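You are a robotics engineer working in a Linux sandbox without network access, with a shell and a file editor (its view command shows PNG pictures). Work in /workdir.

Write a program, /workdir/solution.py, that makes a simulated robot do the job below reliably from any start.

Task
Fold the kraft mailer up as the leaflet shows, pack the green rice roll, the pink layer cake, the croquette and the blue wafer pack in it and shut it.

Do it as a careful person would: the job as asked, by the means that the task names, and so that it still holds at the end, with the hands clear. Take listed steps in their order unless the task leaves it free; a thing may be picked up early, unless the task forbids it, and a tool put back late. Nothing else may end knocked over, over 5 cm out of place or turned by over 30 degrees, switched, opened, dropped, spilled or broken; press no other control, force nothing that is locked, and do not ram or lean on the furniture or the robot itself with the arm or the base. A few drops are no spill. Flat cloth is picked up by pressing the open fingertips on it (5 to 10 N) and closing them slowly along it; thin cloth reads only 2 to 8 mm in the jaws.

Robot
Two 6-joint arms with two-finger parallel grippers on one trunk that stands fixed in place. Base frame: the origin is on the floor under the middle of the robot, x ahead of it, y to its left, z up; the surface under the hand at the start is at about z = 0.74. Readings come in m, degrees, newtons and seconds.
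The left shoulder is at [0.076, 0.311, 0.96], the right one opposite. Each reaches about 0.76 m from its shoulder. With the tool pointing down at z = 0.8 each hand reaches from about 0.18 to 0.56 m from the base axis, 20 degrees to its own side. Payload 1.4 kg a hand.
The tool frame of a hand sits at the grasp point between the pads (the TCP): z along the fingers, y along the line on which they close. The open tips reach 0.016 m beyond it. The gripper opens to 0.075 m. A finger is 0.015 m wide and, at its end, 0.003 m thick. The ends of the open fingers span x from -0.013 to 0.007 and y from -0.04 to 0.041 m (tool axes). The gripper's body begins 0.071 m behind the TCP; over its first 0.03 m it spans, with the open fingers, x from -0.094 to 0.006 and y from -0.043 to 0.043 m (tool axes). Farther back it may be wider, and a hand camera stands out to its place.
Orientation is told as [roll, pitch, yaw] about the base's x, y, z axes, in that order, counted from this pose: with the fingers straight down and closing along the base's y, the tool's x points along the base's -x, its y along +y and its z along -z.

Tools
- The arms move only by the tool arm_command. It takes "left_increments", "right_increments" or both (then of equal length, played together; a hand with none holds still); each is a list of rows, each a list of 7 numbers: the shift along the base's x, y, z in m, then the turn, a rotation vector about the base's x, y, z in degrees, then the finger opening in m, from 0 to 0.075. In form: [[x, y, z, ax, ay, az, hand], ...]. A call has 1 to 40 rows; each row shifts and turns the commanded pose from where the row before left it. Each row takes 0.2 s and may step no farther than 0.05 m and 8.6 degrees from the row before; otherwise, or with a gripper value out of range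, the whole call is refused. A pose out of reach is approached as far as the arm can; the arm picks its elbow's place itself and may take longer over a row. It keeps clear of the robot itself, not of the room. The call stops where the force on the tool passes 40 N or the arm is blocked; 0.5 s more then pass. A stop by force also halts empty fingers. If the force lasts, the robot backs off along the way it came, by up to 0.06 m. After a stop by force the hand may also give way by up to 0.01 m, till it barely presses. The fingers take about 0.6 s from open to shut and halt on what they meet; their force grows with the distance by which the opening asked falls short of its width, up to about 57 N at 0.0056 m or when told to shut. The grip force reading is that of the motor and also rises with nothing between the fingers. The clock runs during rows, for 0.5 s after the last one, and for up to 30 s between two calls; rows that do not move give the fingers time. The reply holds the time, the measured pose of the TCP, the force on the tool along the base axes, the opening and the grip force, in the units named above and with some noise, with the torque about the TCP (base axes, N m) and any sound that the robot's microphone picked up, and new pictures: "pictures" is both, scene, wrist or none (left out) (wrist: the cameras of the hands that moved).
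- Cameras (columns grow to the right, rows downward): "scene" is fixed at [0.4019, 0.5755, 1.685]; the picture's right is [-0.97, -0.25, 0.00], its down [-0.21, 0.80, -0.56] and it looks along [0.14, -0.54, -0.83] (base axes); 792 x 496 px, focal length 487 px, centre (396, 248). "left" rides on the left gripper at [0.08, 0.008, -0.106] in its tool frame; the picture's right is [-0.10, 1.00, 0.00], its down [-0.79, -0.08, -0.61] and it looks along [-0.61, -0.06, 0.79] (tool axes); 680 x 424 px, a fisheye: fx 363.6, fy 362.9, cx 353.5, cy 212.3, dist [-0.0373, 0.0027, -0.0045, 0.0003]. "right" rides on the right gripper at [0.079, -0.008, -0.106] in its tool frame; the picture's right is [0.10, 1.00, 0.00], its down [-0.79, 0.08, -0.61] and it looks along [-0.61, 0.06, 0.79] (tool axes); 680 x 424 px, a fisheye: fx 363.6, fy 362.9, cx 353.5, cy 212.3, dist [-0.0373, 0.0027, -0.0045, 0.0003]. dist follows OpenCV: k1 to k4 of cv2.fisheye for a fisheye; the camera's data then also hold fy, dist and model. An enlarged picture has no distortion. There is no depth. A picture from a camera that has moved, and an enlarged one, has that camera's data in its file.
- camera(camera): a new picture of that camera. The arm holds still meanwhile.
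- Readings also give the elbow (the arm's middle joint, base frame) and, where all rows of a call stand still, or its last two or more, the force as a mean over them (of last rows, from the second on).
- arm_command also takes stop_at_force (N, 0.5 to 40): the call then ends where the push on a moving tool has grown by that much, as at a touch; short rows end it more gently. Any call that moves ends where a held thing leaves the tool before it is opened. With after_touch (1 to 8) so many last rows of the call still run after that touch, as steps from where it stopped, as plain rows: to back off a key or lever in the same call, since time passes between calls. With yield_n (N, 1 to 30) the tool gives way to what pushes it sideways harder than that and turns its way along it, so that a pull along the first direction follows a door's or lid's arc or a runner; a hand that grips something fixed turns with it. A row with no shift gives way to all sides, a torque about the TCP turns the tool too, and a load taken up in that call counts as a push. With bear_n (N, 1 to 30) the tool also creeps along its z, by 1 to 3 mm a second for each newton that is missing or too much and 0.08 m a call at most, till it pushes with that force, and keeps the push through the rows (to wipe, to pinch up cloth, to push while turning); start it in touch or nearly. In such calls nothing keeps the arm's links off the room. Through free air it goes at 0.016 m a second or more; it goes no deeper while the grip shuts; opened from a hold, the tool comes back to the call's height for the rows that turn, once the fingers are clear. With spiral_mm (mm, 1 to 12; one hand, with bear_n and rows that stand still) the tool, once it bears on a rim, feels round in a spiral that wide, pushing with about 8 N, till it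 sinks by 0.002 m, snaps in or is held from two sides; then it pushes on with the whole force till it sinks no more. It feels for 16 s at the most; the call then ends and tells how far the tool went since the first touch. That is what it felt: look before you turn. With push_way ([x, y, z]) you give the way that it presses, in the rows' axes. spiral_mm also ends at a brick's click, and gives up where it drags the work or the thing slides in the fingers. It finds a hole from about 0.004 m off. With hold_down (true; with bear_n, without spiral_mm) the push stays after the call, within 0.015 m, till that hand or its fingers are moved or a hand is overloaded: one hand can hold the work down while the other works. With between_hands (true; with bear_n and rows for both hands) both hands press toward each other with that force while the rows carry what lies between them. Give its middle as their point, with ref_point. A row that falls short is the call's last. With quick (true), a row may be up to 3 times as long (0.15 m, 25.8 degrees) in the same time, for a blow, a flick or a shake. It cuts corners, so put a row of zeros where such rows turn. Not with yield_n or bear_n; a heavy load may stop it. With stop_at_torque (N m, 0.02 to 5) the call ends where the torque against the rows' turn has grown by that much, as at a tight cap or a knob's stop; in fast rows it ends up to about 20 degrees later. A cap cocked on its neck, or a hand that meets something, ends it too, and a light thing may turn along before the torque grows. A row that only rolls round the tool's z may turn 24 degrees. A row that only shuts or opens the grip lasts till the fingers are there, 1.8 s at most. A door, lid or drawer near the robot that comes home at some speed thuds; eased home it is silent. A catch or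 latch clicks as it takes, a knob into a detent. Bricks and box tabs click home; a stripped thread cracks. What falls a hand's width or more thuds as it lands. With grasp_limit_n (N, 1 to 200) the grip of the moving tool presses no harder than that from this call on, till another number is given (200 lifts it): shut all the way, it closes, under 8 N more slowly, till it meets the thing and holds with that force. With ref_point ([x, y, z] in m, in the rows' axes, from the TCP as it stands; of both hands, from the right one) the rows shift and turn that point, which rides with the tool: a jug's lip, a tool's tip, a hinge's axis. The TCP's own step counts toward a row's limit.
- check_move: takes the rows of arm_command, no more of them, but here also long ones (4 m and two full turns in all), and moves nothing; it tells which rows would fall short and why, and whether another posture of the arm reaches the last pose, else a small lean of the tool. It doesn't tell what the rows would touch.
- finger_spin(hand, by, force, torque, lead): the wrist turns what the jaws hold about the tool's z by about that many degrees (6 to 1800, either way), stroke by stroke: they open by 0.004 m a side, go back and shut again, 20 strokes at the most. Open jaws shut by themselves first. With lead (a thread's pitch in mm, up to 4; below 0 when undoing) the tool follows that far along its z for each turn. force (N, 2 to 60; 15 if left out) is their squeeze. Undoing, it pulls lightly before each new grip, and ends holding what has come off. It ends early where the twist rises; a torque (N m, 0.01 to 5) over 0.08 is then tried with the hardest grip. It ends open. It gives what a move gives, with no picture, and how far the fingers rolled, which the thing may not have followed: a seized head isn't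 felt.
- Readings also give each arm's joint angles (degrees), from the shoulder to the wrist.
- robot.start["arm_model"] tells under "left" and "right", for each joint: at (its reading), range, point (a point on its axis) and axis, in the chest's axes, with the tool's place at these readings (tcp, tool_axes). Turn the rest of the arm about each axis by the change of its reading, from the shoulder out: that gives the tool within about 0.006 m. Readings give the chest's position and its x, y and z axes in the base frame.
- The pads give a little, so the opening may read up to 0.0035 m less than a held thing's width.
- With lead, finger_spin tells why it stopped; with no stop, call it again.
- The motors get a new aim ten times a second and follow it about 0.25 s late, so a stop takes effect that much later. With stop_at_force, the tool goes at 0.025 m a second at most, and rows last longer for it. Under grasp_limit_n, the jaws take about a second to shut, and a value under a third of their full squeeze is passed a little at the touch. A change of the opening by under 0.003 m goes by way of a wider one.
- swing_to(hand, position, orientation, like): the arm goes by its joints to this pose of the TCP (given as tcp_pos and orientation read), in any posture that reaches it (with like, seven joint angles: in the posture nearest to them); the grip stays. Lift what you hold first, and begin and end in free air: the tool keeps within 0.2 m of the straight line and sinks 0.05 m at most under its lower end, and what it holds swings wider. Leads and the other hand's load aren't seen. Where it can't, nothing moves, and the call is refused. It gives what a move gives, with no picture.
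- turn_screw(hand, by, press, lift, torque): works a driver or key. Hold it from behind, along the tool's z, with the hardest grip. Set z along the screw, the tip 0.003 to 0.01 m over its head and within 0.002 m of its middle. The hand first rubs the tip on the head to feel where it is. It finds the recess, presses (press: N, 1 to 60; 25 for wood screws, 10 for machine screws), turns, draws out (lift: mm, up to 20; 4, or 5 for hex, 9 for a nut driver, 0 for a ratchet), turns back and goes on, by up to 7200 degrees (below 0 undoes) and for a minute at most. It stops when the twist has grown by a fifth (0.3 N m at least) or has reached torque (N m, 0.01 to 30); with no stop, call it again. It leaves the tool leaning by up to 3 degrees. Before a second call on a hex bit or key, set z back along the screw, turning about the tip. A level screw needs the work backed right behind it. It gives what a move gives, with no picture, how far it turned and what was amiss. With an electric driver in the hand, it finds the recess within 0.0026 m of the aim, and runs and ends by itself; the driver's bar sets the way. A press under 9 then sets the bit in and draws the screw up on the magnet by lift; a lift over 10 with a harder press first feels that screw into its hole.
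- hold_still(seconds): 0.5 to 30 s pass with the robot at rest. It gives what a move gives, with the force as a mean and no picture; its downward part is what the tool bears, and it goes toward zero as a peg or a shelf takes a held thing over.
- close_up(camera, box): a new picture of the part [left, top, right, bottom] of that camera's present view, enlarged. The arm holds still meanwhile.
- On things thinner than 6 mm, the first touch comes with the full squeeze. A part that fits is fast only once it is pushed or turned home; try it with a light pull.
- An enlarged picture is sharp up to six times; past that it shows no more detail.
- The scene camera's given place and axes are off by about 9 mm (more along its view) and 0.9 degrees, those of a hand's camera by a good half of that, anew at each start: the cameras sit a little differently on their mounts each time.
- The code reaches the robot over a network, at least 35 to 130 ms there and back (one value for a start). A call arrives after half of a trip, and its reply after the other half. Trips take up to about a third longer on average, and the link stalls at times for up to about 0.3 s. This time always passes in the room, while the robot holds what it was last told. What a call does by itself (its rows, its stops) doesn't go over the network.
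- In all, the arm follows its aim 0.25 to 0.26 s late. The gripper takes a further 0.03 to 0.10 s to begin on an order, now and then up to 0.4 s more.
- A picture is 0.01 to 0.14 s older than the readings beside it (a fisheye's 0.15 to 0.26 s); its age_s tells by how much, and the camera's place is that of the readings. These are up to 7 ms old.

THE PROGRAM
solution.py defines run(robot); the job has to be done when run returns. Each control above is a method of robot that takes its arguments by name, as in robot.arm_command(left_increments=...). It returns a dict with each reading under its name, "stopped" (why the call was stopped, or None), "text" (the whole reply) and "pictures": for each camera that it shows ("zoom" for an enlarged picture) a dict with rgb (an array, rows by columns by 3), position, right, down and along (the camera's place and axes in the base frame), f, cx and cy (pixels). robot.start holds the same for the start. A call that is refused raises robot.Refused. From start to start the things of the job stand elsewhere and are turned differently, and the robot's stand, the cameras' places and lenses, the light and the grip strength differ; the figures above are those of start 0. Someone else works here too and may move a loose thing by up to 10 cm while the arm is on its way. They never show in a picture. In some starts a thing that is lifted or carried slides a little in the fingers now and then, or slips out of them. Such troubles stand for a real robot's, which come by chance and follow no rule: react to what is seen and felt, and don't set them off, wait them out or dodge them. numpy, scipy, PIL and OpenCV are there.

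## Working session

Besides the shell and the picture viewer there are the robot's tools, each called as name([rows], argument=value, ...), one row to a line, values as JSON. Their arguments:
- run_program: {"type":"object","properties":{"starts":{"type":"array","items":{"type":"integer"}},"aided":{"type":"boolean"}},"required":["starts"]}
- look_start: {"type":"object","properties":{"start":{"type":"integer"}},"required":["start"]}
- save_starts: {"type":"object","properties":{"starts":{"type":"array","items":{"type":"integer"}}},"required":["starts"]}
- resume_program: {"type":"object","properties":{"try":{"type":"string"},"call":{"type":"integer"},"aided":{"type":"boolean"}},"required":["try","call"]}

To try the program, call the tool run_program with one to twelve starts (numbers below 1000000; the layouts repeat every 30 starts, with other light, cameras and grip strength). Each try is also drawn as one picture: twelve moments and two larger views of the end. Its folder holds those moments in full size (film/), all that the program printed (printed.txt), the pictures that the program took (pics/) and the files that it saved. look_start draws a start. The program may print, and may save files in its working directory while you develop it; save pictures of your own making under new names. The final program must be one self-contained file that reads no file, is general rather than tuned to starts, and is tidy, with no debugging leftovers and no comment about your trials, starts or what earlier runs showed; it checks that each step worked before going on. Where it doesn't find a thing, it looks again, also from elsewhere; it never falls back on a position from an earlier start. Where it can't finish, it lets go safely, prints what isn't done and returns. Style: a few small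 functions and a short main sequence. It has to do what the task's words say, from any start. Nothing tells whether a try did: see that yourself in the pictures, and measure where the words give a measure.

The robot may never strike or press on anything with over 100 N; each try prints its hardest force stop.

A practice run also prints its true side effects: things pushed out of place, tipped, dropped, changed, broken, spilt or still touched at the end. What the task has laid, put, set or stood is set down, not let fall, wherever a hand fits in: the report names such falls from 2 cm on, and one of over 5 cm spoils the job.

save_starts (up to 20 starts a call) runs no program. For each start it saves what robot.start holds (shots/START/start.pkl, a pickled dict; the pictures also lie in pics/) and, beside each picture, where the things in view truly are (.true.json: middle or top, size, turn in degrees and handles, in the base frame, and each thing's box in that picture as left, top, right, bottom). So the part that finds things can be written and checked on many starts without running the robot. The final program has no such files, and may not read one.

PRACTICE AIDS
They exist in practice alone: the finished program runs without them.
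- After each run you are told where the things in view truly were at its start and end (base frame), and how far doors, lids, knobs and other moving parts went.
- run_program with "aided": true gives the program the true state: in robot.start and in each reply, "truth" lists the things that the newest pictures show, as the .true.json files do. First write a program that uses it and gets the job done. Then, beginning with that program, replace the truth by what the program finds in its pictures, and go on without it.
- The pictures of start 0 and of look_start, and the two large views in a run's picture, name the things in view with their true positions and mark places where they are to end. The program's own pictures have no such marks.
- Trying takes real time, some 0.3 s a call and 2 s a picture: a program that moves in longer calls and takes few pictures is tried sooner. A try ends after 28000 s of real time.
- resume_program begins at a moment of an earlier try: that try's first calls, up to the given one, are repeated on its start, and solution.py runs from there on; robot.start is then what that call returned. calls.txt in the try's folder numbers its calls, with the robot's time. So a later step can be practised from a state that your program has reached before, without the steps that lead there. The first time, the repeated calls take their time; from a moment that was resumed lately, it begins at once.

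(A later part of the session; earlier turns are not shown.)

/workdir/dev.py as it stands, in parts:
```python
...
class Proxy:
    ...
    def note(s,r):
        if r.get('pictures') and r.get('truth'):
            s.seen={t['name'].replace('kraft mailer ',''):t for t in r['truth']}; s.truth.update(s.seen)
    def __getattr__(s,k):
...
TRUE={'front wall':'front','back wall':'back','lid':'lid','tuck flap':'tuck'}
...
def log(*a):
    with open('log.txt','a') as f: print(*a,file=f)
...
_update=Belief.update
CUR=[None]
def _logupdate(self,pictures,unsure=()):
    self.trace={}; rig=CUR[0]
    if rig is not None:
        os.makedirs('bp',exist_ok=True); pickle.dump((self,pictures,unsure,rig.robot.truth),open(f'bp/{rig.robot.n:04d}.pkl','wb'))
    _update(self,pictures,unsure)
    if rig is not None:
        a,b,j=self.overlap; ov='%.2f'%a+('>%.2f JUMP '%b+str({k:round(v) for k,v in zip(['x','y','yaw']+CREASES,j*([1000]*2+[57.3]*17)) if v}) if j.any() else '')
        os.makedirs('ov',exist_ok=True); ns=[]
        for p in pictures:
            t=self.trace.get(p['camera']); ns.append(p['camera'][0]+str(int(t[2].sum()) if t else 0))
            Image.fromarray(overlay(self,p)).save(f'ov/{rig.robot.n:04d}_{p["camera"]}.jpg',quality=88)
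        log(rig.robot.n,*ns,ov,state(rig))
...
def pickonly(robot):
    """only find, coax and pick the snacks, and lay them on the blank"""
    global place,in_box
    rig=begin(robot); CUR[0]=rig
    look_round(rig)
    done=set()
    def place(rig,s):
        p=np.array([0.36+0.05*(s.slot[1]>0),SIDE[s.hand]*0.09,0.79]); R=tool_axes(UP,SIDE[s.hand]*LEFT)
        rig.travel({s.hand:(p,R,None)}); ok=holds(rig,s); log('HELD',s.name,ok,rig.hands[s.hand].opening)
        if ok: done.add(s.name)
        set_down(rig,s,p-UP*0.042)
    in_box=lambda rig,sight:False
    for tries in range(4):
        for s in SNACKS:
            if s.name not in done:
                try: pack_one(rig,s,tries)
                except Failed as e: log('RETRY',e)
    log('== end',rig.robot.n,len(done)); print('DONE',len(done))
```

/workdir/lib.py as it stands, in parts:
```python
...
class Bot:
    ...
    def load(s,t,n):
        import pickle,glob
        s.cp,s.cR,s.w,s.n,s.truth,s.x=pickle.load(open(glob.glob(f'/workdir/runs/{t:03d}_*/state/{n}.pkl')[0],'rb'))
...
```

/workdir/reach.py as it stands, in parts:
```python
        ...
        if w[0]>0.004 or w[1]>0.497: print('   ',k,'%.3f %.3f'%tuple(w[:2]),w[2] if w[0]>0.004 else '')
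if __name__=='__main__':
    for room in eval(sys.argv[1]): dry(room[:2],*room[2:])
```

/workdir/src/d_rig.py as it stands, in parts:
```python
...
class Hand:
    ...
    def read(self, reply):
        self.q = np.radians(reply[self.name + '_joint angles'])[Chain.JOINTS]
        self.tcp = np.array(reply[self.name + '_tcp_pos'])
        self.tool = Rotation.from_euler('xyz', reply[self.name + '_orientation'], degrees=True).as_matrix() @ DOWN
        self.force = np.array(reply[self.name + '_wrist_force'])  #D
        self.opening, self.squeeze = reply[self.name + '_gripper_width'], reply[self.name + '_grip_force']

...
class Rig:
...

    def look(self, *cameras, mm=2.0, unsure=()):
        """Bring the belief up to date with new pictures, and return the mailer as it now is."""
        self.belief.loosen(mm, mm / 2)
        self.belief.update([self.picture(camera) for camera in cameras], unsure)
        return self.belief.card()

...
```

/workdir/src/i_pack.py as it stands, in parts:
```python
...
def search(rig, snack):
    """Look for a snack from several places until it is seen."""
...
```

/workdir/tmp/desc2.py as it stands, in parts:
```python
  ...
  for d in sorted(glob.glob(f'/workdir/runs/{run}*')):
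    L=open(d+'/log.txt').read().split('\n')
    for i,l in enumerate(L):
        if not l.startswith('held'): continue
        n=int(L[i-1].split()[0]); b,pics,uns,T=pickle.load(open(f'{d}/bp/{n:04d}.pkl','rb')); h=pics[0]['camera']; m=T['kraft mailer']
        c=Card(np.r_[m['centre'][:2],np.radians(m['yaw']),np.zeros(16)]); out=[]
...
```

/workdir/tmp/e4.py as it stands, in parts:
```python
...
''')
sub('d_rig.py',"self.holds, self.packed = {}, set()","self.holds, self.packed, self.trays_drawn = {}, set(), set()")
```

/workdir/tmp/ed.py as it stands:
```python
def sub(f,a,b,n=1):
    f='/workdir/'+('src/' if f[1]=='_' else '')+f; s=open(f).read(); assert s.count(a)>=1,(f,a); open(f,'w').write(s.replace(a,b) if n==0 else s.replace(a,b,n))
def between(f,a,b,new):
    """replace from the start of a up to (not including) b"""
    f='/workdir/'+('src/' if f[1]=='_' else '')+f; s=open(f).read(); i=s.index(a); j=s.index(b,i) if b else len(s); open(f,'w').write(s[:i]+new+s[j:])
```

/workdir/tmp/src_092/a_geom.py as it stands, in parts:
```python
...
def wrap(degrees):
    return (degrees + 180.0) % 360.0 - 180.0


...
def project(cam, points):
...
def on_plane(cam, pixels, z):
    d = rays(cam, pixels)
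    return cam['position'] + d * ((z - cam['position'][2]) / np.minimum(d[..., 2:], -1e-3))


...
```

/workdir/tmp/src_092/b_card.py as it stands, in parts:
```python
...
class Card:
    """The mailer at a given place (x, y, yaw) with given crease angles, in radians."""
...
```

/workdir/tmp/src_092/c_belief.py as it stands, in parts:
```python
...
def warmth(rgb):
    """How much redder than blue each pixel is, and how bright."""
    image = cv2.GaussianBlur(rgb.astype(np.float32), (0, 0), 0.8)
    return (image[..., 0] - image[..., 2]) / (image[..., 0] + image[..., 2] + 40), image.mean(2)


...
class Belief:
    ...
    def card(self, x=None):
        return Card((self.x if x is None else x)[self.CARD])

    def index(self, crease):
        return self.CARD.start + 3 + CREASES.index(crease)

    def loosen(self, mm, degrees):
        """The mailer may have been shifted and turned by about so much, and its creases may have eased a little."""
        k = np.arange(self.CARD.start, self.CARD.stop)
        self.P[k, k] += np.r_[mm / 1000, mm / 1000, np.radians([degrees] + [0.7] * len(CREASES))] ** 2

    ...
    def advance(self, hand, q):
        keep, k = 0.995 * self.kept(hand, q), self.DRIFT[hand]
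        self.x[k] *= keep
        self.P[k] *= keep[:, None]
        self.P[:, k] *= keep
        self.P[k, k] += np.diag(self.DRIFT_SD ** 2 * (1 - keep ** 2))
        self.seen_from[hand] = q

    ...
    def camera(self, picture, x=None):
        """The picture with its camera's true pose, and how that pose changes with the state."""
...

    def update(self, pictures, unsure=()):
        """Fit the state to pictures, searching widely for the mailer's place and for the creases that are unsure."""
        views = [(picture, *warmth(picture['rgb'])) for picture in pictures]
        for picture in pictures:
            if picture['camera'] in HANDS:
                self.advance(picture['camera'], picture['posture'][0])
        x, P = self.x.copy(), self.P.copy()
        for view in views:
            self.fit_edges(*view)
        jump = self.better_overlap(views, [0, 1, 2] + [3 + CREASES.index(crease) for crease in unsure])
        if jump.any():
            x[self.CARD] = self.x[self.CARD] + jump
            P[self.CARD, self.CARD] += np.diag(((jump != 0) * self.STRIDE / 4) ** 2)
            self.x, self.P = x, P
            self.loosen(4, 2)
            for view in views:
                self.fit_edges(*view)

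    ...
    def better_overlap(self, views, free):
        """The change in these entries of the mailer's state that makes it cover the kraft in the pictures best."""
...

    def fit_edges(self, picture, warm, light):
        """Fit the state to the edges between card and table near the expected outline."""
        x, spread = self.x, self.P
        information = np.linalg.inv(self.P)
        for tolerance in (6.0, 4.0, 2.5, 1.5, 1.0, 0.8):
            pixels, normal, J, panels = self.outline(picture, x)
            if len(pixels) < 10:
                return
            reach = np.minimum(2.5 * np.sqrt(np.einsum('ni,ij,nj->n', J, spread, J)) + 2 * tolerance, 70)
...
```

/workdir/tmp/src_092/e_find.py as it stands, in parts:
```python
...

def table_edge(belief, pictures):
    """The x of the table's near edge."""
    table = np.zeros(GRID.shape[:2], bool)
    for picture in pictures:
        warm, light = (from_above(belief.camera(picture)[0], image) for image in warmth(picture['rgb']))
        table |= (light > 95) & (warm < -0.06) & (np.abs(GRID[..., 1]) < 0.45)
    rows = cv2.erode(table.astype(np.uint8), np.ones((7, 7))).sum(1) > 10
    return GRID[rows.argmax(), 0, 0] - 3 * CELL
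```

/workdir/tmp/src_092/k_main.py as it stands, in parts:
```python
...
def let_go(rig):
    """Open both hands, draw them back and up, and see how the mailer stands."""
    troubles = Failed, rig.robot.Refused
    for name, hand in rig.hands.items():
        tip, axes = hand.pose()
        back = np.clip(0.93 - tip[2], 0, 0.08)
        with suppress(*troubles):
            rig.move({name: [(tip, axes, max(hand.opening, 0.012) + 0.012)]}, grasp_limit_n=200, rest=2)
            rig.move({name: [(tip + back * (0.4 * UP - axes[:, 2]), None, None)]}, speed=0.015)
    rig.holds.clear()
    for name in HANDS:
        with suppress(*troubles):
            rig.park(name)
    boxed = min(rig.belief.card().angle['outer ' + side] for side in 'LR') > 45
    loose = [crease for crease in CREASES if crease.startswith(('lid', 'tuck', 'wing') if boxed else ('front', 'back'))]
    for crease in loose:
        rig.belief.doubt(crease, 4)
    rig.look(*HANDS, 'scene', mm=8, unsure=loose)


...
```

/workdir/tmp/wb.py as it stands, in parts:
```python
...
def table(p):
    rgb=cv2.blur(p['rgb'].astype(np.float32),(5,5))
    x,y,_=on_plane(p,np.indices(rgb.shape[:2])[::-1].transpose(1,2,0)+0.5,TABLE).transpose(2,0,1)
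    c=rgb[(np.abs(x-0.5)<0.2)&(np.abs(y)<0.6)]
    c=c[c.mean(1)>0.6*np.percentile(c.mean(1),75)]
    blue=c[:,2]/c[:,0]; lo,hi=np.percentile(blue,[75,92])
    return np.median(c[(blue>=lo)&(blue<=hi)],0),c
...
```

View /workdir/tmp/v.png

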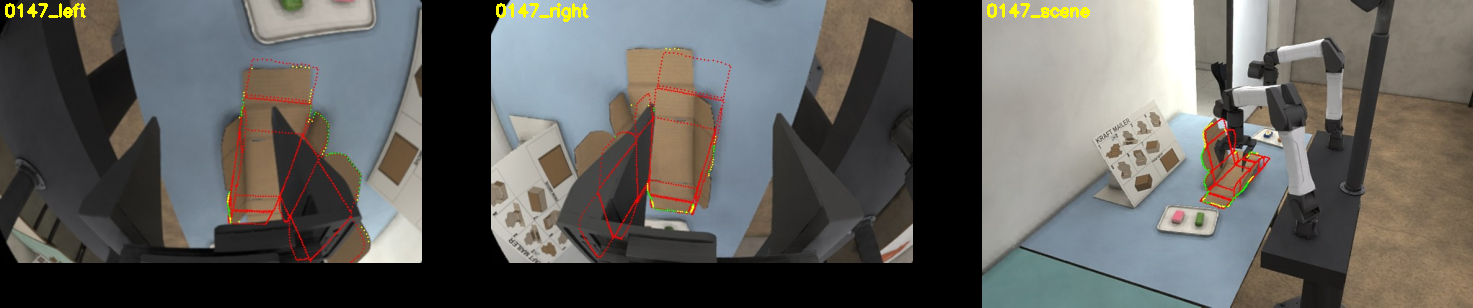

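```bash
cd /workdir; cat > tmp/refit.py <<'E'
"""replay saved looks; prints score and errors against the truth"""
import sys,re,glob,time; sys.path.insert(0,'/workdir')
import dev
from dev import *
def cases(pat,lo,hi):
    for d in sorted(glob.glob(f'/workdir/runs/{pat}_start*')):
        try: L=open(d+'/log.txt').read().split('\n')
        except FileNotFoundError: continue
        step=''
        for l in L:
            if l.startswith('=='): step=l.split()[1]
            m=re.match(r'(\d+) (?:[lrs]\d+ )+(-?[\d.]+)(?:>([\d.]+))?',l)
            if m and lo<=float(m[2])<hi and step not in('look_round','lay_out') and os.path.exists(f'{d}/bp/{int(m[1]):04d}.pkl'): yield d,int(m[1]),step,l
def replay(d,n):
    b,pics,unsure,T=pickle.load(open(f'{d}/bp/{n:04d}.pkl','rb'))
    if not hasattr(b,'table_edge'): b.table_edge=0.2
    t=time.time(); dev._update(b,pics,unsure); t=time.time()-t
    c=b.card(); m=T['kraft mailer']; A={TRUE[k]:v['now'] for k,v in T.items() if 'now' in v}
    views=[(p,*warmth(p['rgb'])) for p in pics]; b.better_overlap(views,[]) if False else None
    err={k:round(c.angle[k]-A[k]) for k in unsure if k in A and abs(c.angle[k]-A[k])>8}
    return '%s%s T-E(%.0f,%.0f,%.0f) %s %.1fs'%(''.join(p['camera'][0] for p in pics),' %.2f'%b.overlap[1],*(np.array(m['centre'][:2])-c.origin[:2])*1000,wrap(m['yaw']-c.yaw),err or '',t),b,pics
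if __name__=='__main__':
    for pat in sys.argv[1].split(','):
        for d,n,step,l in cases(pat,float(sys.argv[2]),float(sys.argv[3])):
            print(d[-11:].replace('start',''),n,step[:9],'|',re.search(r'[\d.]+(>[\d.]+)? (?=JUMP|E)',l)[0],re.search(r'T-E\(.*?\)|$',l)[0],'|',replay(d,n)[0])
E
python - <<'E'
import sys; sys.path.insert(0,'/workdir/tmp')
from refit import *
for p in ('079','080','081','082','083','084','085','086','087','088','089','090','091','092'):
    print(p,[len(list(cases(p,a,b))) for a,b in((-9,0.7),(0.7,0.8),(0.8,0.9),(0.9,2))],end='; ')
E
cat src/e_find.py src/f_flat.py
```

```text
079 [11, 4, 19, 130]; 080 [11, 11, 16, 175]; 081 [3, 0, 0, 1]; 082 [1, 0, 2, 1]; 083 [6, 0, 4, 17]; 084 [12, 10, 22, 142]; 085 [0, 0, 0, 2]; 086 [0, 0, 0, 0]; 087 [0, 0, 0, 0]; 088 [0, 0, 0, 3]; 089 [0, 0, 0, 3]; 090 [0, 0, 0, 3]; 091 [0, 0, 0, 3]; 092 [14, 19, 27, 146]; 

# ---------------------------------------------------------------- finding things

CELL = 0.004
GRID = np.stack(np.meshgrid(np.arange(0.1, 0.85, CELL), np.arange(-0.72, 0.66, CELL), TABLE, indexing='ij'), -1)[:, :, 0]


def from_above(cam, image, z=TABLE):
    """A picture laid out on the grid of the table, zero where it does not reach."""
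    points = GRID + UP * (z - TABLE)
    return sample(image, project(cam, points)) * (unit(points - cam['position']) @ cam['along'] > 0.4)


def blank_rings():
    """A band just inside and one just outside the flat blank's outline, centred on the base panel."""
    size = int(0.32 / CELL)
    mask = np.zeros((2 * size + 1, 2 * size + 1), np.uint8)
    for _, _, _, outline in PANELS.values():
        cv2.fillPoly(mask, [np.round(np.array(outline)[:, ::-1] / 1000 / CELL + size).astype(np.int32)], 1)
    disc = cv2.getStructuringElement(cv2.MORPH_ELLIPSE, (11, 11))
    return (mask - cv2.erode(mask, disc)).astype(np.float32), (cv2.dilate(mask, disc) - mask).astype(np.float32)


def find_blank(belief, pictures):
    """The place at which the flat blank best fits all pictures."""
    maps = []
    for picture in pictures:
        cam, (warm, light) = belief.camera(picture)[0], warmth(picture['rgb'])
        maps.append([from_above(cam, (test & (light > 50)).astype(np.float32)) for test in (warm > 0.09, warm < -0.05)])
    rings, best = blank_rings(), (0.0, None)
    size = len(rings[0])
    for yaw in range(-180, 180, 4):
        warp = cv2.getRotationMatrix2D((size // 2, size // 2), yaw, 1.0)
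        inner, outer = (cv2.warpAffine(ring, warp, (size, size)) / ring.sum() for ring in rings)
        total = 0.0
        for kraft, blue in maps:
            fit = (cv2.filter2D(kraft, -1, inner - 0.5 * outer, borderType=cv2.BORDER_CONSTANT)
                   + cv2.filter2D(blue, -1, outer - inner, borderType=cv2.BORDER_CONSTANT)) / 2
            total = total + cv2.dilate(fit, np.ones((7, 7))) + 0.2 * fit
        if total.max() > best[0]:
            best = (total.max(), [*GRID[np.unravel_index(total.argmax(), total.shape)][:2], np.radians(yaw)])
    return best[1]


def table_edge(belief, pictures):
    """The x of the table's near edge."""
    table = np.zeros(GRID.shape[:2], bool)
    for picture in pictures:
        warm, light = (from_above(belief.camera(picture)[0], image) for image in warmth(picture['rgb']))
        table |= (light > 95) & (warm < -0.06) & (np.abs(GRID[..., 1]) < 0.45)
    rows = cv2.erode(table.astype(np.uint8), np.ones((7, 7))).sum(1) > 10
    return GRID[rows.argmax(), 0, 0] - 3 * CELL




# ---------------------------------------------------------------- the flat blank

def survey(rig, middle, calibrate=False):
    """Look at the flat blank from above with both hands and the scene camera."""
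    rig.travel({name: (np.array([0.38, 0.5 * middle + side * 0.27, 0.97]), tool_axes(UP, side * LEFT), 0.075)
                for name, side in SIDE.items()})
    pictures = [rig.picture(camera) for camera in (*HANDS, 'scene')]
    belief = rig.belief
    for picture, hand in zip(pictures, rig.hands.values()):
        if calibrate:
            belief.calibrate_mount(picture, hand.tcp, hand.tool, hand.opening)
    belief.x[belief.CARD][:3] = find_blank(belief, pictures)
    belief.loosen(12, 3)
    belief.update(pictures)
    return pictures


def drag(rig, shift, angle, force=10.0):
    """Press on the blank with both hands, and slide and turn it under them."""
    hub = rig.belief.card().at(*HUB, 1.6)
    shift, angle = shift / 0.72, angle / 0.72 + np.clip(angle, -6, 6)
    above, landing, slide = {}, {}, {}
    for name, side in SIDE.items():
        way = np.array([hub + s * shift + spin(UP, (s - 0.5) * angle) @ LEFT * side * 0.085
                        for s in np.linspace(0, 1, 5)])
        way = np.vstack([way, way[-1] + 0.016 * unit(way[-1] - way[-2])])
        axes = [rig.hands[name].within_reach(p, tool_axes(leaning(side * LEFT, 10), -AHEAD)) for p in way]
        above[name] = [(way[0] + UP * z, axes[0], 0.0) for z in (0.05, 0.012)]
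        landing[name] = [(way[0] - UP * 0.006, None, None)]
        slide[name] = [(way[0], None, None, -force * UP)] + [
            (p, R, None, force * (0.42 * ahead - UP)) for p, R, ahead in zip(way, axes, unit(np.gradient(way, axis=0)))]
    rig.move(above, speed=0.045)
    rig.move(landing, speed=0.004)
    rig.move(slide, speed=0.015)
    rig.move({name: [(hand.pose()[0], None, None), (hand.pose()[0] + UP * 0.05, None, None)]
              for name, hand in rig.hands.items()})


def tray_edge(rig, name):
    """The y at which the tray on one hand's side begins, as told by the two snacks that lie side by side in it."""
    a, b = (search(rig, snack)[0] for snack in SNACKS if snack.hand == name)
    along = unit(a - b)
    tray = (a + b) / 2 + np.mgrid[-0.1:0.1:21j, -0.075:0.075:16j].reshape(2, -1).T @ [along, np.cross(UP, along)]
    return SIDE[name] * np.min(SIDE[name] * tray[tray[:, 0] < 0.62, 1], initial=0.4)


def look_round(rig):
    """Find the blank, the table's edge and the room between the trays."""
    rig.belief.table_edge = table_edge(rig.belief, survey(rig, 0.0, calibrate=True))
    rig.room = tray_edge(rig, 'right'), tray_edge(rig, 'left')


def lay_out(rig):
    """Bring the blank between the trays, with its front wall towards one hand and its lid towards the other."""
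    edge, (x, middle, _) = rig.belief.table_edge, rig.station(0.245, 0.38)
    side = 1 if middle + 0.03 * rig.belief.card().axes[0, 0] > 0 else -1
    rig.lid_hand, rig.front_hand = HANDS[::side]
    yaw = 90 * side - 90
    log('table', round(edge, 3), np.round(rig.room, 3).tolist(), round(middle, 3), side)  #D
    for _ in range(13):
        survey(rig, middle)
        card = rig.belief.card()
        angle = wrap(yaw - card.yaw)
        y = rig.station(0.28, 0.38)[1] if abs(angle) > 50 else middle - 0.03 * side
        shift = np.array([max(x, edge + 0.1), y, TABLE]) - card.at(*HUB, 0)
        log('off', 1000 * shift, round(angle, 1))  #D
        if abs(angle) < 8 and np.linalg.norm(shift) < 0.02:
            return
        most = 50 if np.linalg.norm(shift) < 0.06 else 15
        drag(rig, shift * min(1.0, 0.09 / np.linalg.norm(shift)), np.clip(angle, -most, most))
    raise Failed('the blank could not be slid into place')
```

```bash
cd /workdir; python tmp/refit.py 079,080,081,082,083,084,092 -9 0.72 2>&1 | cut -c1-170
```

```text
/079_0 216 centre_bo | 0.69  T-E(6,-6,-1) | lrs 0.71 T-E(6,-6,-1)  0.4s
/079_0 274 pack | 0.64  T-E(5,-7,-2) | lrs 0.67 T-E(5,-7,-2)  0.4s
/079_0 296 pack | 0.20>0.51  T-E(50,15,-92) | lrs 0.52 T-E(50,15,-92) {'lid': -19, 'wing R': 42} 1.3s
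/079_0 308 pack | 0.56>0.61  T-E(36,35,-90) | l 0.62 T-E(36,35,-90)  0.3s
/079_0 313 pack | 0.67  T-E(36,34,-91) | l 0.68 T-E(36,34,-91)  0.1s
/079_0 318 pack | 0.68  T-E(35,33,-91) | l 0.68 T-E(35,33,-91)  0.1s
/079_0 323 pack | 0.66  T-E(34,35,-91) | l 0.67 T-E(34,35,-91)  0.1s
/079_0 335 pack | 0.49>0.54  T-E(34,31,-91) | lrs 0.55 T-E(34,31,-91) {'lid': -24, 'tuck': 46, 'wing L': 10, 'wing R': 46} 1.2s
079_29 176 centre_bo | 0.67  T-E(-2,2,0) | lrs 0.67 T-E(-2,2,0)  0.4s
079_29 265 pack | 0.65  T-E(-2,1,0) | lrs 0.66 T-E(-2,1,0)  0.4s
079_29 303 pack | 0.19>0.59  T-E(-2,2,0) | lrs 0.60 T-E(-2,2,0)  1.5s
079_29 322 pack | 0.70  T-E(-1,1,-0) | lrs 0.71 T-E(-1,1,-0)  0.4s
/080_0 205 first_sid | 0.14>0.40  T-E(-75,60,-21) | lrs 0.40 T-E(-75,60,-21)  1.6s
/080_0 218 first_sid | 0.37>0.44  T-E(-44,74,-4) | lrs 0.44 T-E(-44,74,-4) {'front': -12, 'back': 9, 'front ear L': -9, 'back ear L': -105} 1.5s
/080_0 220 first_sid | 0.58>0.58  T-E(-42,73,-3) | lr 0.58 T-E(-42,73,-3) {'back': -10} 0.6s
/080_0 232 first_sid | 0.43>0.44  T-E(-26,79,-2) | lrs 0.44 T-E(-26,79,-2) {'front': -13, 'back': 20, 'front ear L': -9, 'back ear L': -101} 0.9s
080_23 179 centre_bo | 0.66  T-E(-8,-4,-1) | lrs 0.66 T-E(-8,-4,-1)  0.4s
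080_29 189 first_sid | 0.71>0.75  T-E(-0,-2,-0) | lrs 0.75 T-E(-0,-2,-0) {'back ear L': 69} 0.7s
080_29 214 first_sid | 0.70>0.75  T-E(0,-2,0) | lrs 0.75 T-E(0,-2,0) {'back ear L': 67} 0.8s
/080_3 298 right_win | 0.67  T-E(2,-9,-2) | lr 0.67 T-E(2,-9,-2)  0.2s
/080_3 308 left_wing | 0.15  T-E(1,1,-4) | l 0.15 T-E(1,1,-4)  0.1s
/080_8 181 centre_bo | 0.54  T-E(2,-7,-1) | lrs 0.54 T-E(2,-7,-1)  0.3s
/080_8 258 pack | 0.63  T-E(2,-12,-1) | r 0.63 T-E(2,-12,-1)  0.1s
/080_8 318 left_wing | 0.11>0.11  T-E(-3,-7,-2) | l 0.11 T-E(-3,-7,-2)  0.2s
/080_8 371 shut_lid | 0.48   | lrs 0.48 T-E(1,-3,-1)  0.3s
081_11 171 first_sid | 0.01>0.47  T-E(-106,43,-32) | lrs 0.47 T-E(-106,43,-32) {'front': 10, 'back': 61, 'back ear R': 15} 1.5s
081_11 183 first_sid | 0.51  T-E(-102,46,-31) | lrs 0.51 T-E(-102,46,-31) {'front': 10, 'back': 61, 'back ear R': 15} 0.5s
081_11 195 first_sid | 0.52  T-E(-100,50,-31) | lrs 0.52 T-E(-100,50,-31) {'front': 9, 'back': 62, 'back ear R': 15} 0.4s
082_11 170 first_sid | 0.23>0.77  T-E(3,0,0) | lrs 0.77 T-E(3,0,0) {'back': -15, 'back ear R': 13} 2.1s
083_16 4  | 0.45  T-E(-3,1,0) | lrs 0.45 T-E(-3,1,0)  0.3s
083_21 4  | 0.41  T-E(-1,4,0) | lrs 0.41 T-E(-1,4,0)  0.3s
083_22 4  | 0.39  T-E(-2,1,1) | lrs 0.39 T-E(-2,1,1)  0.3s
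083_23 4  | 0.41  T-E(-5,1,0) | lrs 0.41 T-E(-5,1,0)  0.3s
083_26 4  | 0.64  T-E(-0,-1,0) | lrs 0.64 T-E(-0,-1,0)  0.3s
083_29 4  | 0.67  T-E(-2,1,-0) | lrs 0.67 T-E(-2,1,-0)  0.3s
/084_0 90 raise_fro | 0.60>0.90  T-E(7,-1,-1) | lrs 0.90 T-E(7,-1,-1) {'front': -38} 1.3s
084_11 199 centre_bo | 0.66  T-E(3,3,0) | lrs 0.66 T-E(3,3,0)  0.3s
084_11 360 left_wing | 0.53  T-E(1,3,-2) | l 0.53 T-E(1,3,-2)  0.1s
084_11 417 shut_lid | 0.70   | lrs 0.70 T-E(3,2,1)  0.2s
084_21 101 raise_fro | 0.59>0.86  T-E(-1,3,0) | lrs 0.86 T-E(-1,3,0) {'front': -35} 0.6s
084_23 76 turn_roun | 0.68>0.71  T-E(-6,-19,0) | l 0.71 T-E(-6,-19,0)  0.2s
084_23 106 raise_fro | 0.68>0.84  T-E(-7,-2,-0) | lrs 0.84 T-E(-7,-2,-0) {'front': -37} 1.2s
084_23 124 raise_fro | 0.67>0.85  T-E(-7,-2,0) | lrs 0.85 T-E(-7,-2,0) {'front': -37} 1.2s
084_23 143 raise_fro | 0.71>0.78  T-E(-7,-2,-0) | lrs 0.78 T-E(-7,-2,-0) {'front': -36} 0.7s
084_25 71 turn_roun | 0.68>0.72  T-E(-3,-30,5) | l 0.72 T-E(-3,-30,5)  0.2s
084_27 84 turn_roun | 0.62>0.90  T-E(-2,-7,-0) | r 0.90 T-E(-2,-7,-0)  0.3s
084_29 101 raise_fro | 0.63  T-E(27,-13,8) | lrs 0.63 T-E(27,-13,8)  0.3s
084_29 119 raise_fro | 0.53>0.76  T-E(1,-3,-0) | lrs 0.76 T-E(1,-3,-0) {'front': -33} 0.9s
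084_29 139 raise_fro | 0.66  T-E(25,-12,8) | lrs 0.66 T-E(25,-12,8)  0.4s
092_30 146 raise_fro | 0.64>0.79  T-E(9,-3,-1) | lrs 0.79 T-E(9,-3,-1) {'front': -37} 1.5s
092_34 147 raise_fro | 0.61  T-E(21,-10,9) | lrs 0.61 T-E(21,-10,9) {'front': 19} 0.4s
092_34 170 raise_fro | 0.56>0.77  T-E(-0,2,0) | lrs 0.77 T-E(-0,2,0) {'front': -36} 1.6s
092_34 194 raise_fro | 0.63  T-E(21,-10,8) | lrs 0.63 T-E(21,-10,8)  0.4s
092_35 147 raise_fro | 0.64  T-E(31,-14,9) | lrs 0.64 T-E(31,-14,9)  0.4s
092_35 170 raise_fro | 0.70  T-E(27,-13,7) | lrs 0.70 T-E(27,-13,7)  0.3s
092_35 193 raise_fro | 0.70  T-E(28,-11,7) | lrs 0.70 T-E(28,-11,7)  0.3s
092_46 170 raise_fro | 0.61>0.82  T-E(-4,3,1) | lrs 0.82 T-E(-4,3,1) {'front': -33} 1.9s
092_50 147 raise_fro | 0.61>0.87  T-E(-2,-7,-2) | lrs 0.87 T-E(-2,-7,-2) {'front': -35} 1.5s
092_50 168 raise_fro | 0.67>0.83  T-E(-1,-6,-1) | lrs 0.83 T-E(-1,-6,-1) {'front': -35} 1.7s
092_50 192 raise_fro | 0.68>0.79  T-E(-2,-6,-1) | lrs 0.79 T-E(-2,-6,-1) {'front': -33} 1.1s
092_51 137 raise_fro | 0.70>0.80  T-E(-0,3,-0) | lrs 0.80 T-E(-0,3,-0) {'front': -35} 1.1s
092_51 160 raise_fro | 0.69>0.79  T-E(0,3,0) | lrs 0.79 T-E(0,3,0) {'front': -34} 1.5s
092_52 149 raise_fro | 0.66>0.81  T-E(6,4,1) | lrs 0.81 T-E(6,4,1) {'front': -17} 1.1s
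092_53 106 turn_roun | 0.71  T-E(-5,-8,-1) | l 0.71 T-E(-5,-8,-1)  0.1s
092_53 147 raise_fro | 0.64>0.87  T-E(-6,-6,-1) | lrs 0.87 T-E(-6,-6,-1) {'front': -16} 1.3s
092_53 171 raise_fro | 0.67>0.82  T-E(-6,-4,-1) | lrs 0.82 T-E(-6,-4,-1) {'front': -35} 1.2s
092_55 117 turn_roun | 0.70>0.73  T-E(1,-24,-2) | l 0.73 T-E(1,-24,-2)  0.2s
092_57 135 raise_fro | 0.71>0.86  T-E(-3,-5,-0) | lrs 0.86 T-E(-3,-5,-0) {'front': -35} 1.3s
092_59 96 turn_roun | 0.67  T-E(0,-12,-1) | l 0.67 T-E(0,-12,-1)  0.1s
```

```bash
cd /workdir/tmp; cp ../src/c_belief.py c_belief_096.py; python - <<'E'
from ed import *
between('c_belief.py',"    def update(self, pictures, unsure=()):","    def fit_edges(self",'''    def update(self, pictures, unsure=(), lost=False):
        """Fit the state to pictures, searching for the mailer's place and for the creases that are unsure.

        The search starts from the fit to the nearest edges and, if that covers the kraft badly, also from before it.
        """
        views = [(picture, *warmth(picture['rgb'])) for picture in pictures]
        for picture in pictures:
            if picture['camera'] in HANDS:
                self.advance(picture['camera'], picture['posture'][0])
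        prior, free = (self.x.copy(), self.P.copy()), [0, 1, 2] + [3 + CREASES.index(crease) for crease in unsure]

        def fit_from(state):
            self.x, self.P = prior[0].copy(), prior[1].copy()
            moved = state != self.x[self.CARD]
            if moved.any():
                self.x[self.CARD] = state
                self.P[self.CARD, self.CARD] += np.diag((moved * self.STRIDE / 4) ** 2)
                self.loosen(4, 2)
            for view in views:
                self.fit_edges(*view)
            return self.cover(views)(self.x[self.CARD]) - 0.02 * moved.any(), self.x, self.P

        before, first = self.cover(views), prior[0][self.CARD]
        fits = [fit_from(first)]
        start = self.x[self.CARD]  #D
        better = self.climb(self.cover(views), self.x[self.CARD], free)
        if (better != self.x[self.CARD]).any():
            fits.append(fit_from(np.where(better != self.x[self.CARD], better, first)))
        if lost or max(fit[0] for fit in fits) < 0.75:
            fits += [fit_from(self.climb(before, state, free)) for state in [first] + lost * self.far_places(before, first)]
        _, self.x, self.P = max(fits, key=lambda fit: fit[0])
        self.overlap = fits[0][0], max(fit[0] for fit in fits), (self.x[self.CARD] - start) * (np.abs(self.x[self.CARD] - start) > self.STRIDE / 6)  #D

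    def cover(self, views):
        """A function that tells how well the mailer in a given state covers the kraft in these views, and no table."""
        ballots = []
        for picture, warm, light in views:
            cam, warm, light = self.camera(picture)[0], warm[2::4, 2::4], light[2::4, 2::4]
            x, y, _ = on_plane(cam, np.indices(warm.shape)[::-1].transpose(1, 2, 0) * 4 + 2.5, TABLE).transpose(2, 0, 1)
            kraft = (warm > 0.09) & (light > 45) & (np.abs(x - self.table_edge - 0.23) < 0.22) & (np.abs(y) < 0.5)
            ballots.append((cam, (kraft * 1.0 - ((warm < -0.05) & (light > 70))) / max(kraft.sum(), 600)))

        def score(state):
            rim, total = Card(state).rim()[0], 0.0
            for cam, votes in ballots:
                pixels = np.clip(np.round(project(cam, rim) / 4 - 0.6), -500, 500).astype(np.int32)
                mask = np.zeros(votes.shape, np.uint8)
                for k in range(len(NAMES)):
                    cv2.fillPoly(mask, [pixels[RIM_PANEL == k]], 1)
                total += votes[mask > 0].sum() / len(ballots)
            return total

        return score

    def climb(self, cover, state, free):
        """The state, changed in its free entries for as long as that pays in cover."""
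        def score(jump):
            return (cover(state + jump) - 0.02 * jump[:3].any() - 0.008 * np.count_nonzero(jump[3:])
                    - 0.003 * np.abs(jump / self.STRIDE).sum())

        steps = [size * row for row in np.diag(self.STRIDE)[free] for size in (-3, -2, -1, -0.5, -0.25, 0.25, 0.5, 1, 2, 3)]
        jump = np.zeros_like(self.STRIDE)
        best = score(jump)
        for _ in range(12):
            scores = [score(jump + step) for step in steps]
            if max(scores) <= best:
                break
            jump, best = jump + steps[np.argmax(scores)], max(scores)
        return state + jump

    @staticmethod
    def far_places(cover, state):
        """The two best of many places round about for the mailer, with its creases as they are."""
        jumps = np.mgrid[-0.105:0.11:0.035, -0.105:0.11:0.035, -1.5:1.6:0.25].reshape(3, -1).T
        return sorted(state + np.pad(jumps, ((0, 0), (0, len(CREASES)))), key=cover)[-2:]

''')
sub('d_rig.py',"def look(self, *cameras, mm=2.0, unsure=()):","def look(self, *cameras, mm=2.0, unsure=(), lost=False):")
sub('d_rig.py',"for camera in cameras], unsure)","for camera in cameras], unsure, lost)")
sub('k_main.py',"mm=8, unsure=loose)","mm=8, unsure=loose, lost=True)")
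sub('dev.py',"def _logupdate(self,pictures,unsure=()):","def _logupdate(self,pictures,unsure=(),lost=False):")
sub('dev.py',"_update(self,pictures,unsure)\n","_update(self,pictures,unsure,lost)\n")
sub('tmp/refit.py',"dev._update(b,pics,unsure)","dev._update(b,pics,unsure,len(unsure)>3)")
E
cd ..; python tmp/refit.py 079,080,081,082,084,092 -9 0.66 2>&1 | cut -c1-170
```

```text
/079_0 274 pack | 0.64  T-E(5,-7,-2) | lrs 0.67 T-E(5,-7,-2)  2.4s
/079_0 296 pack | 0.20>0.51  T-E(50,15,-92) | lrs 0.74 T-E(18,-20,-2)  2.9s
/079_0 308 pack | 0.56>0.61  T-E(36,35,-90) | l 0.62 T-E(37,35,-90)  0.6s
/079_0 335 pack | 0.49>0.54  T-E(34,31,-91) | lrs 0.81 T-E(6,-8,-1)  3.0s
079_29 265 pack | 0.65  T-E(-2,1,0) | lrs 0.66 T-E(-2,1,0)  1.9s
079_29 303 pack | 0.19>0.59  T-E(-2,2,0) | lrs 0.63 T-E(-2,2,0)  3.5s
/080_0 205 first_sid | 0.14>0.40  T-E(-75,60,-21) | lrs 0.56 T-E(-87,7,-139) {'front': -87} 4.0s
/080_0 218 first_sid | 0.37>0.44  T-E(-44,74,-4) | lrs 0.57 T-E(-52,115,16) {'front': -75, 'back': 51, 'front ear L': -99} 3.6s
/080_0 220 first_sid | 0.58>0.58  T-E(-42,73,-3) | lr 0.58 T-E(-43,73,-3) {'back': 9} 1.1s
/080_0 232 first_sid | 0.43>0.44  T-E(-26,79,-2) | lrs 0.48 T-E(16,52,41) {'front': -11, 'back': 23, 'front ear L': -11, 'back ear L': -102} 2.4s
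/080_3 308 left_wing | 0.15  T-E(1,1,-4) | l 0.15 T-E(1,1,-4)  0.5s
/080_8 181 centre_bo | 0.54  T-E(2,-7,-1) | lrs 0.54 T-E(2,-7,-1)  1.8s
/080_8 258 pack | 0.63  T-E(2,-12,-1) | r 0.63 T-E(2,-12,-1)  0.8s
/080_8 318 left_wing | 0.11>0.11  T-E(-3,-7,-2) | l 0.11 T-E(-4,4,-3)  1.0s
/080_8 371 shut_lid | 0.48   | lrs 0.48 T-E(1,-3,-1)  1.7s
081_11 171 first_sid | 0.01>0.47  T-E(-106,43,-32) | lrs 0.49 T-E(-107,44,-33) {'front': 9, 'back': 61, 'back ear R': 17} 5.2s
081_11 183 first_sid | 0.51  T-E(-102,46,-31) | lrs 0.51 T-E(-102,46,-31) {'front': 10, 'back': 61, 'back ear R': 15} 3.2s
081_11 195 first_sid | 0.52  T-E(-100,50,-31) | lrs 0.52 T-E(-100,50,-31) {'front': 9, 'back': 62, 'back ear R': 15} 2.7s
082_11 170 first_sid | 0.23>0.77  T-E(3,0,0) | lrs 0.86 T-E(3,-0,0) {'back': -15, 'back ear R': 12} 5.8s
/084_0 90 raise_fro | 0.60>0.90  T-E(7,-1,-1) | lrs 0.92 T-E(7,-1,-1) {'front': -38} 3.2s
084_11 360 left_wing | 0.53  T-E(1,3,-2) | l 0.53 T-E(1,3,-2)  0.5s
084_21 101 raise_fro | 0.59>0.86  T-E(-1,3,0) | lrs 0.92 T-E(-1,3,0) {'front': -35} 4.3s
084_27 84 turn_roun | 0.62>0.90  T-E(-2,-7,-0) | r 0.98 T-E(-4,-7,-0)  0.4s
084_29 101 raise_fro | 0.63  T-E(27,-13,8) | lrs 0.80 T-E(1,-3,-1) {'front': -35} 4.8s
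084_29 119 raise_fro | 0.53>0.76  T-E(1,-3,-0) | lrs 0.81 T-E(1,-3,-0) {'front': -33} 4.3s
092_30 146 raise_fro | 0.64>0.79  T-E(9,-3,-1) | lrs 0.91 T-E(9,-3,-0) {'front': -37} 6.4s
092_34 147 raise_fro | 0.61  T-E(21,-10,9) | lrs 0.81 T-E(-0,2,1) {'front': -17} 5.4s
092_34 170 raise_fro | 0.56>0.77  T-E(-0,2,0) | lrs 0.82 T-E(-0,2,0) {'front': -36} 6.5s
092_34 194 raise_fro | 0.63  T-E(21,-10,8) | lrs 0.82 T-E(-0,1,0) {'front': -35} 4.6s
092_35 147 raise_fro | 0.64  T-E(31,-14,9) | lrs 0.83 T-E(9,-3,-1) {'front': -35} 4.5s
092_46 170 raise_fro | 0.61>0.82  T-E(-4,3,1) | lrs 0.91 T-E(-4,4,1) {'front': -33} 4.6s
092_50 147 raise_fro | 0.61>0.87  T-E(-2,-7,-2) | lrs 0.93 T-E(-2,-7,-2) {'front': -35} 4.2s
092_53 147 raise_fro | 0.64>0.87  T-E(-6,-6,-1) | lrs 0.95 T-E(-6,-6,-1) {'front': -16} 4.8s
```

```bash
cd /workdir/tmp; python - <<'E'
from ed import *
sub('c_belief.py',"""        if lost or max(fit[0] for fit in fits) < 0.75:
            fits += [fit_from(self.climb(before, state, free)) for state in [first] + lost * self.far_places(before, first)]""","""        if lost:
            fits += [fit_from(self.climb(before, state, free)) for state in (first, *self.far_places(before, first))]""")
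sub('c_belief.py',"The search starts from the fit to the nearest edges and, if that covers the kraft badly, also from before it.","The search starts from the fit to the nearest edges and, if the mailer is lost, also from places round about.")
E
cat > cmpfit.py <<'E'
from refit import *
ns=dict(vars(dev)); exec(open('/workdir/tmp/c_belief_096.py').read(),ns); Old=ns['Belief']
k=0
for pat in sys.argv[1].split(','):
    for d,n,step,l in cases(pat,0.0,2):
        if 'JUMP' not in l: continue
        b,pics,unsure,T=pickle.load(open(f'{d}/bp/{n:04d}.pkl','rb'))
        if len(unsure)>3: continue
        if not hasattr(b,'table_edge'): b.table_edge=0.2
        o=pickle.loads(pickle.dumps(b)); o.__class__=Old; o.update(pics,unsure); dev._update(b,pics,unsure); k+=1
        A={TRUE[k]:v['now'] for k,v in T.items() if 'now' in v}; c,e=o.card(),b.card()
        df={x:(round(c.angle[x]),round(e.angle[x]),A.get(x)) for x in CREASES if abs(c.angle[x]-e.angle[x])>4}
        if df or np.linalg.norm(c.origin-e.origin)>0.003: print(d[-11:],n,step,'%.2f %.2f'%b.overlap[:2],(1000*(e.origin-c.origin)[:2]).round(),df)
print(k)
E
python cmpfit.py 079,080,084,092
```

```text
/079_start8 131 second_ears 0.98 0.98 [ 1. -0.] {'back': (66, 88, 87.8)}
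/080_start0 220 first_side 0.58 0.58 [ 1. -0.] {'back': (68, 87, 77.9)}
/080_start8 318 left_wing 0.11 0.11 [  1. -10.] {}
084_start11 57 raise_back 0.89 0.89 [3. 7.] {}
092_start35 95 raise_back 0.84 0.84 [ 13. -12.] {}
092_start47 100 turn_round 0.90 0.90 [-6.  6.] {}
092_start51 85 raise_back 0.87 0.91 [ 3. -0.] {}
092_start55 104 raise_back 0.87 0.96 [ 3. -0.] {}
092_start57 96 turn_round 0.76 0.79 [-3.  4.] {'front': (33, 37, 27.4)}
092_start59 83 raise_back 0.83 0.91 [ 5. -8.] {}
72
```

```bash
cd /workdir; for a in "35 95" "47 100" "59 83"; do set -- $a; grep -B2 -A3 "^$2 " runs/092_start$1/log.txt | cut -c1-170; echo; done; grep -B1 -A3 "^57 " runs/084_start11/log.txt | cut -c1-170; python - <<'E'
import sys; sys.path.insert(0,'/workdir/tmp')
from refit import *
for s,n in(('092_start35',95),('092_start47',100),('092_start59',83),('084_start11',57)): print(replay('/workdir/runs/'+s,n)[0])
E
```

```text
82 l152 r126 0.97 E(374,-3,-180) T-E(5,1,-0)
86 peek E(374,-3,-180) T-E(5,4,-0) tilt17 front 18/42 | tip [   2. -100.    1.] aim [  -0. -100.    2.] F [3. 1. 2.]
95 l57 r25 0.84>0.93 JUMP {'x': -8, 'y': 15, 'yaw': 3} E(361,13,-178) T-E(20,-11,-2) front 31/42 back 6/8 lid 5/1
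98 peek E(361,13,-178) T-E(20,-11,-2) front 31/42 back 148/8 lid -13/1 beL -24/-0 beR -24/0 | tip [ 0. 23. 32.] aim [-0. 19. 24.] F [1. 6. 8.]
  ! 99  the left forearm leant on something, up to 4 N
105 l41 r106 0.99 E(367,11,-180) T-E(14,-8,-0) front 31/41 back 87/84 lid 1/5 beL -11/-9 beR -11/-9

97 l38 r101 0.90>0.95 JUMP {'y': 8, 'yaw': 6} E(406,10,-177) T-E(-1,-7,0) front 30/42 back 84/82 lid -0/1 beL -1/-2 beR -1/-6
== turn_round 97
100 l69 0.90>0.93 JUMP {'x': -8, 'y': 8} E(414,3,-177) T-E(-9,-0,0) front 30/41
take left front [ 0.8 -0.2  0.6]
108 r146 0.99 E(422,-86,-113) T-E(-4,-4,0) front 78/79 back 79/79
115 l156 r191 0.99 E(444,-93,-115) T-E(-5,-4,-0)

70 l147 r128 0.96 E(376,104,-173) T-E(-5,1,0)
74 peek E(376,104,-173) T-E(-5,5,0) tilt18 front 18/42 | tip [   0. -100.    3.] aim [  -0. -100.    2.] F [0. 1. 4.]
83 l55 r44 0.83>0.88 JUMP {'x': 8, 'yaw': -9} E(372,116,-175) T-E(0,-8,1) front 31/41 back 6/8 lid 6/1
86 peek E(372,116,-175) T-E(-1,-8,1) front 31/41 back 146/8 lid -9/1 beL -16/0 beR -16/0 | tip [ 3. 20. 34.] aim [-0. 19. 24.] F [1. 4. 6.]
93 l50 r106 1.00 E(370,116,-173) T-E(1,-8,-1) front 31/41 back 85/82 lid 0/4 beL -3/-6 beR -3/-3
== turn_round 93

49 peek E(378,-36,-1) T-E(4,-2,-0) tilt17 front 17/40 | tip [ -1. -98.   2.] aim [   0. -100.    2.] F [-4. -1.  5.]
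57 l49 r55 0.89>0.96 JUMP {'x': -8, 'y': -8, 'yaw': 3} E(371,-44,-0) T-E(12,6,-1) front 29/39 back 6/7 lid 5/1
60 peek E(371,-44,-0) T-E(12,5,-1) front 29/39 back 146/7 lid -8/1 beL -18/-0 beR -18/-0 | tip [-1. 17. 34.] aim [ 0. 19. 24.] F [-2.  3.  7.]
66 l126 r39 0.99 E(375,-45,-1) T-E(7,6,0) front 29/39 back 86/87 lid 1/-4 beL -6/-6 beR -6/-5
== turn_round 66
lr 0.84 T-E(7,1,0)  0.4s
l 0.90 T-E(-4,-6,-0)  0.2s
lr 0.91 T-E(-5,-1,7)  0.3s
lr 0.89 T-E(9,-1,0)  0.3s
```

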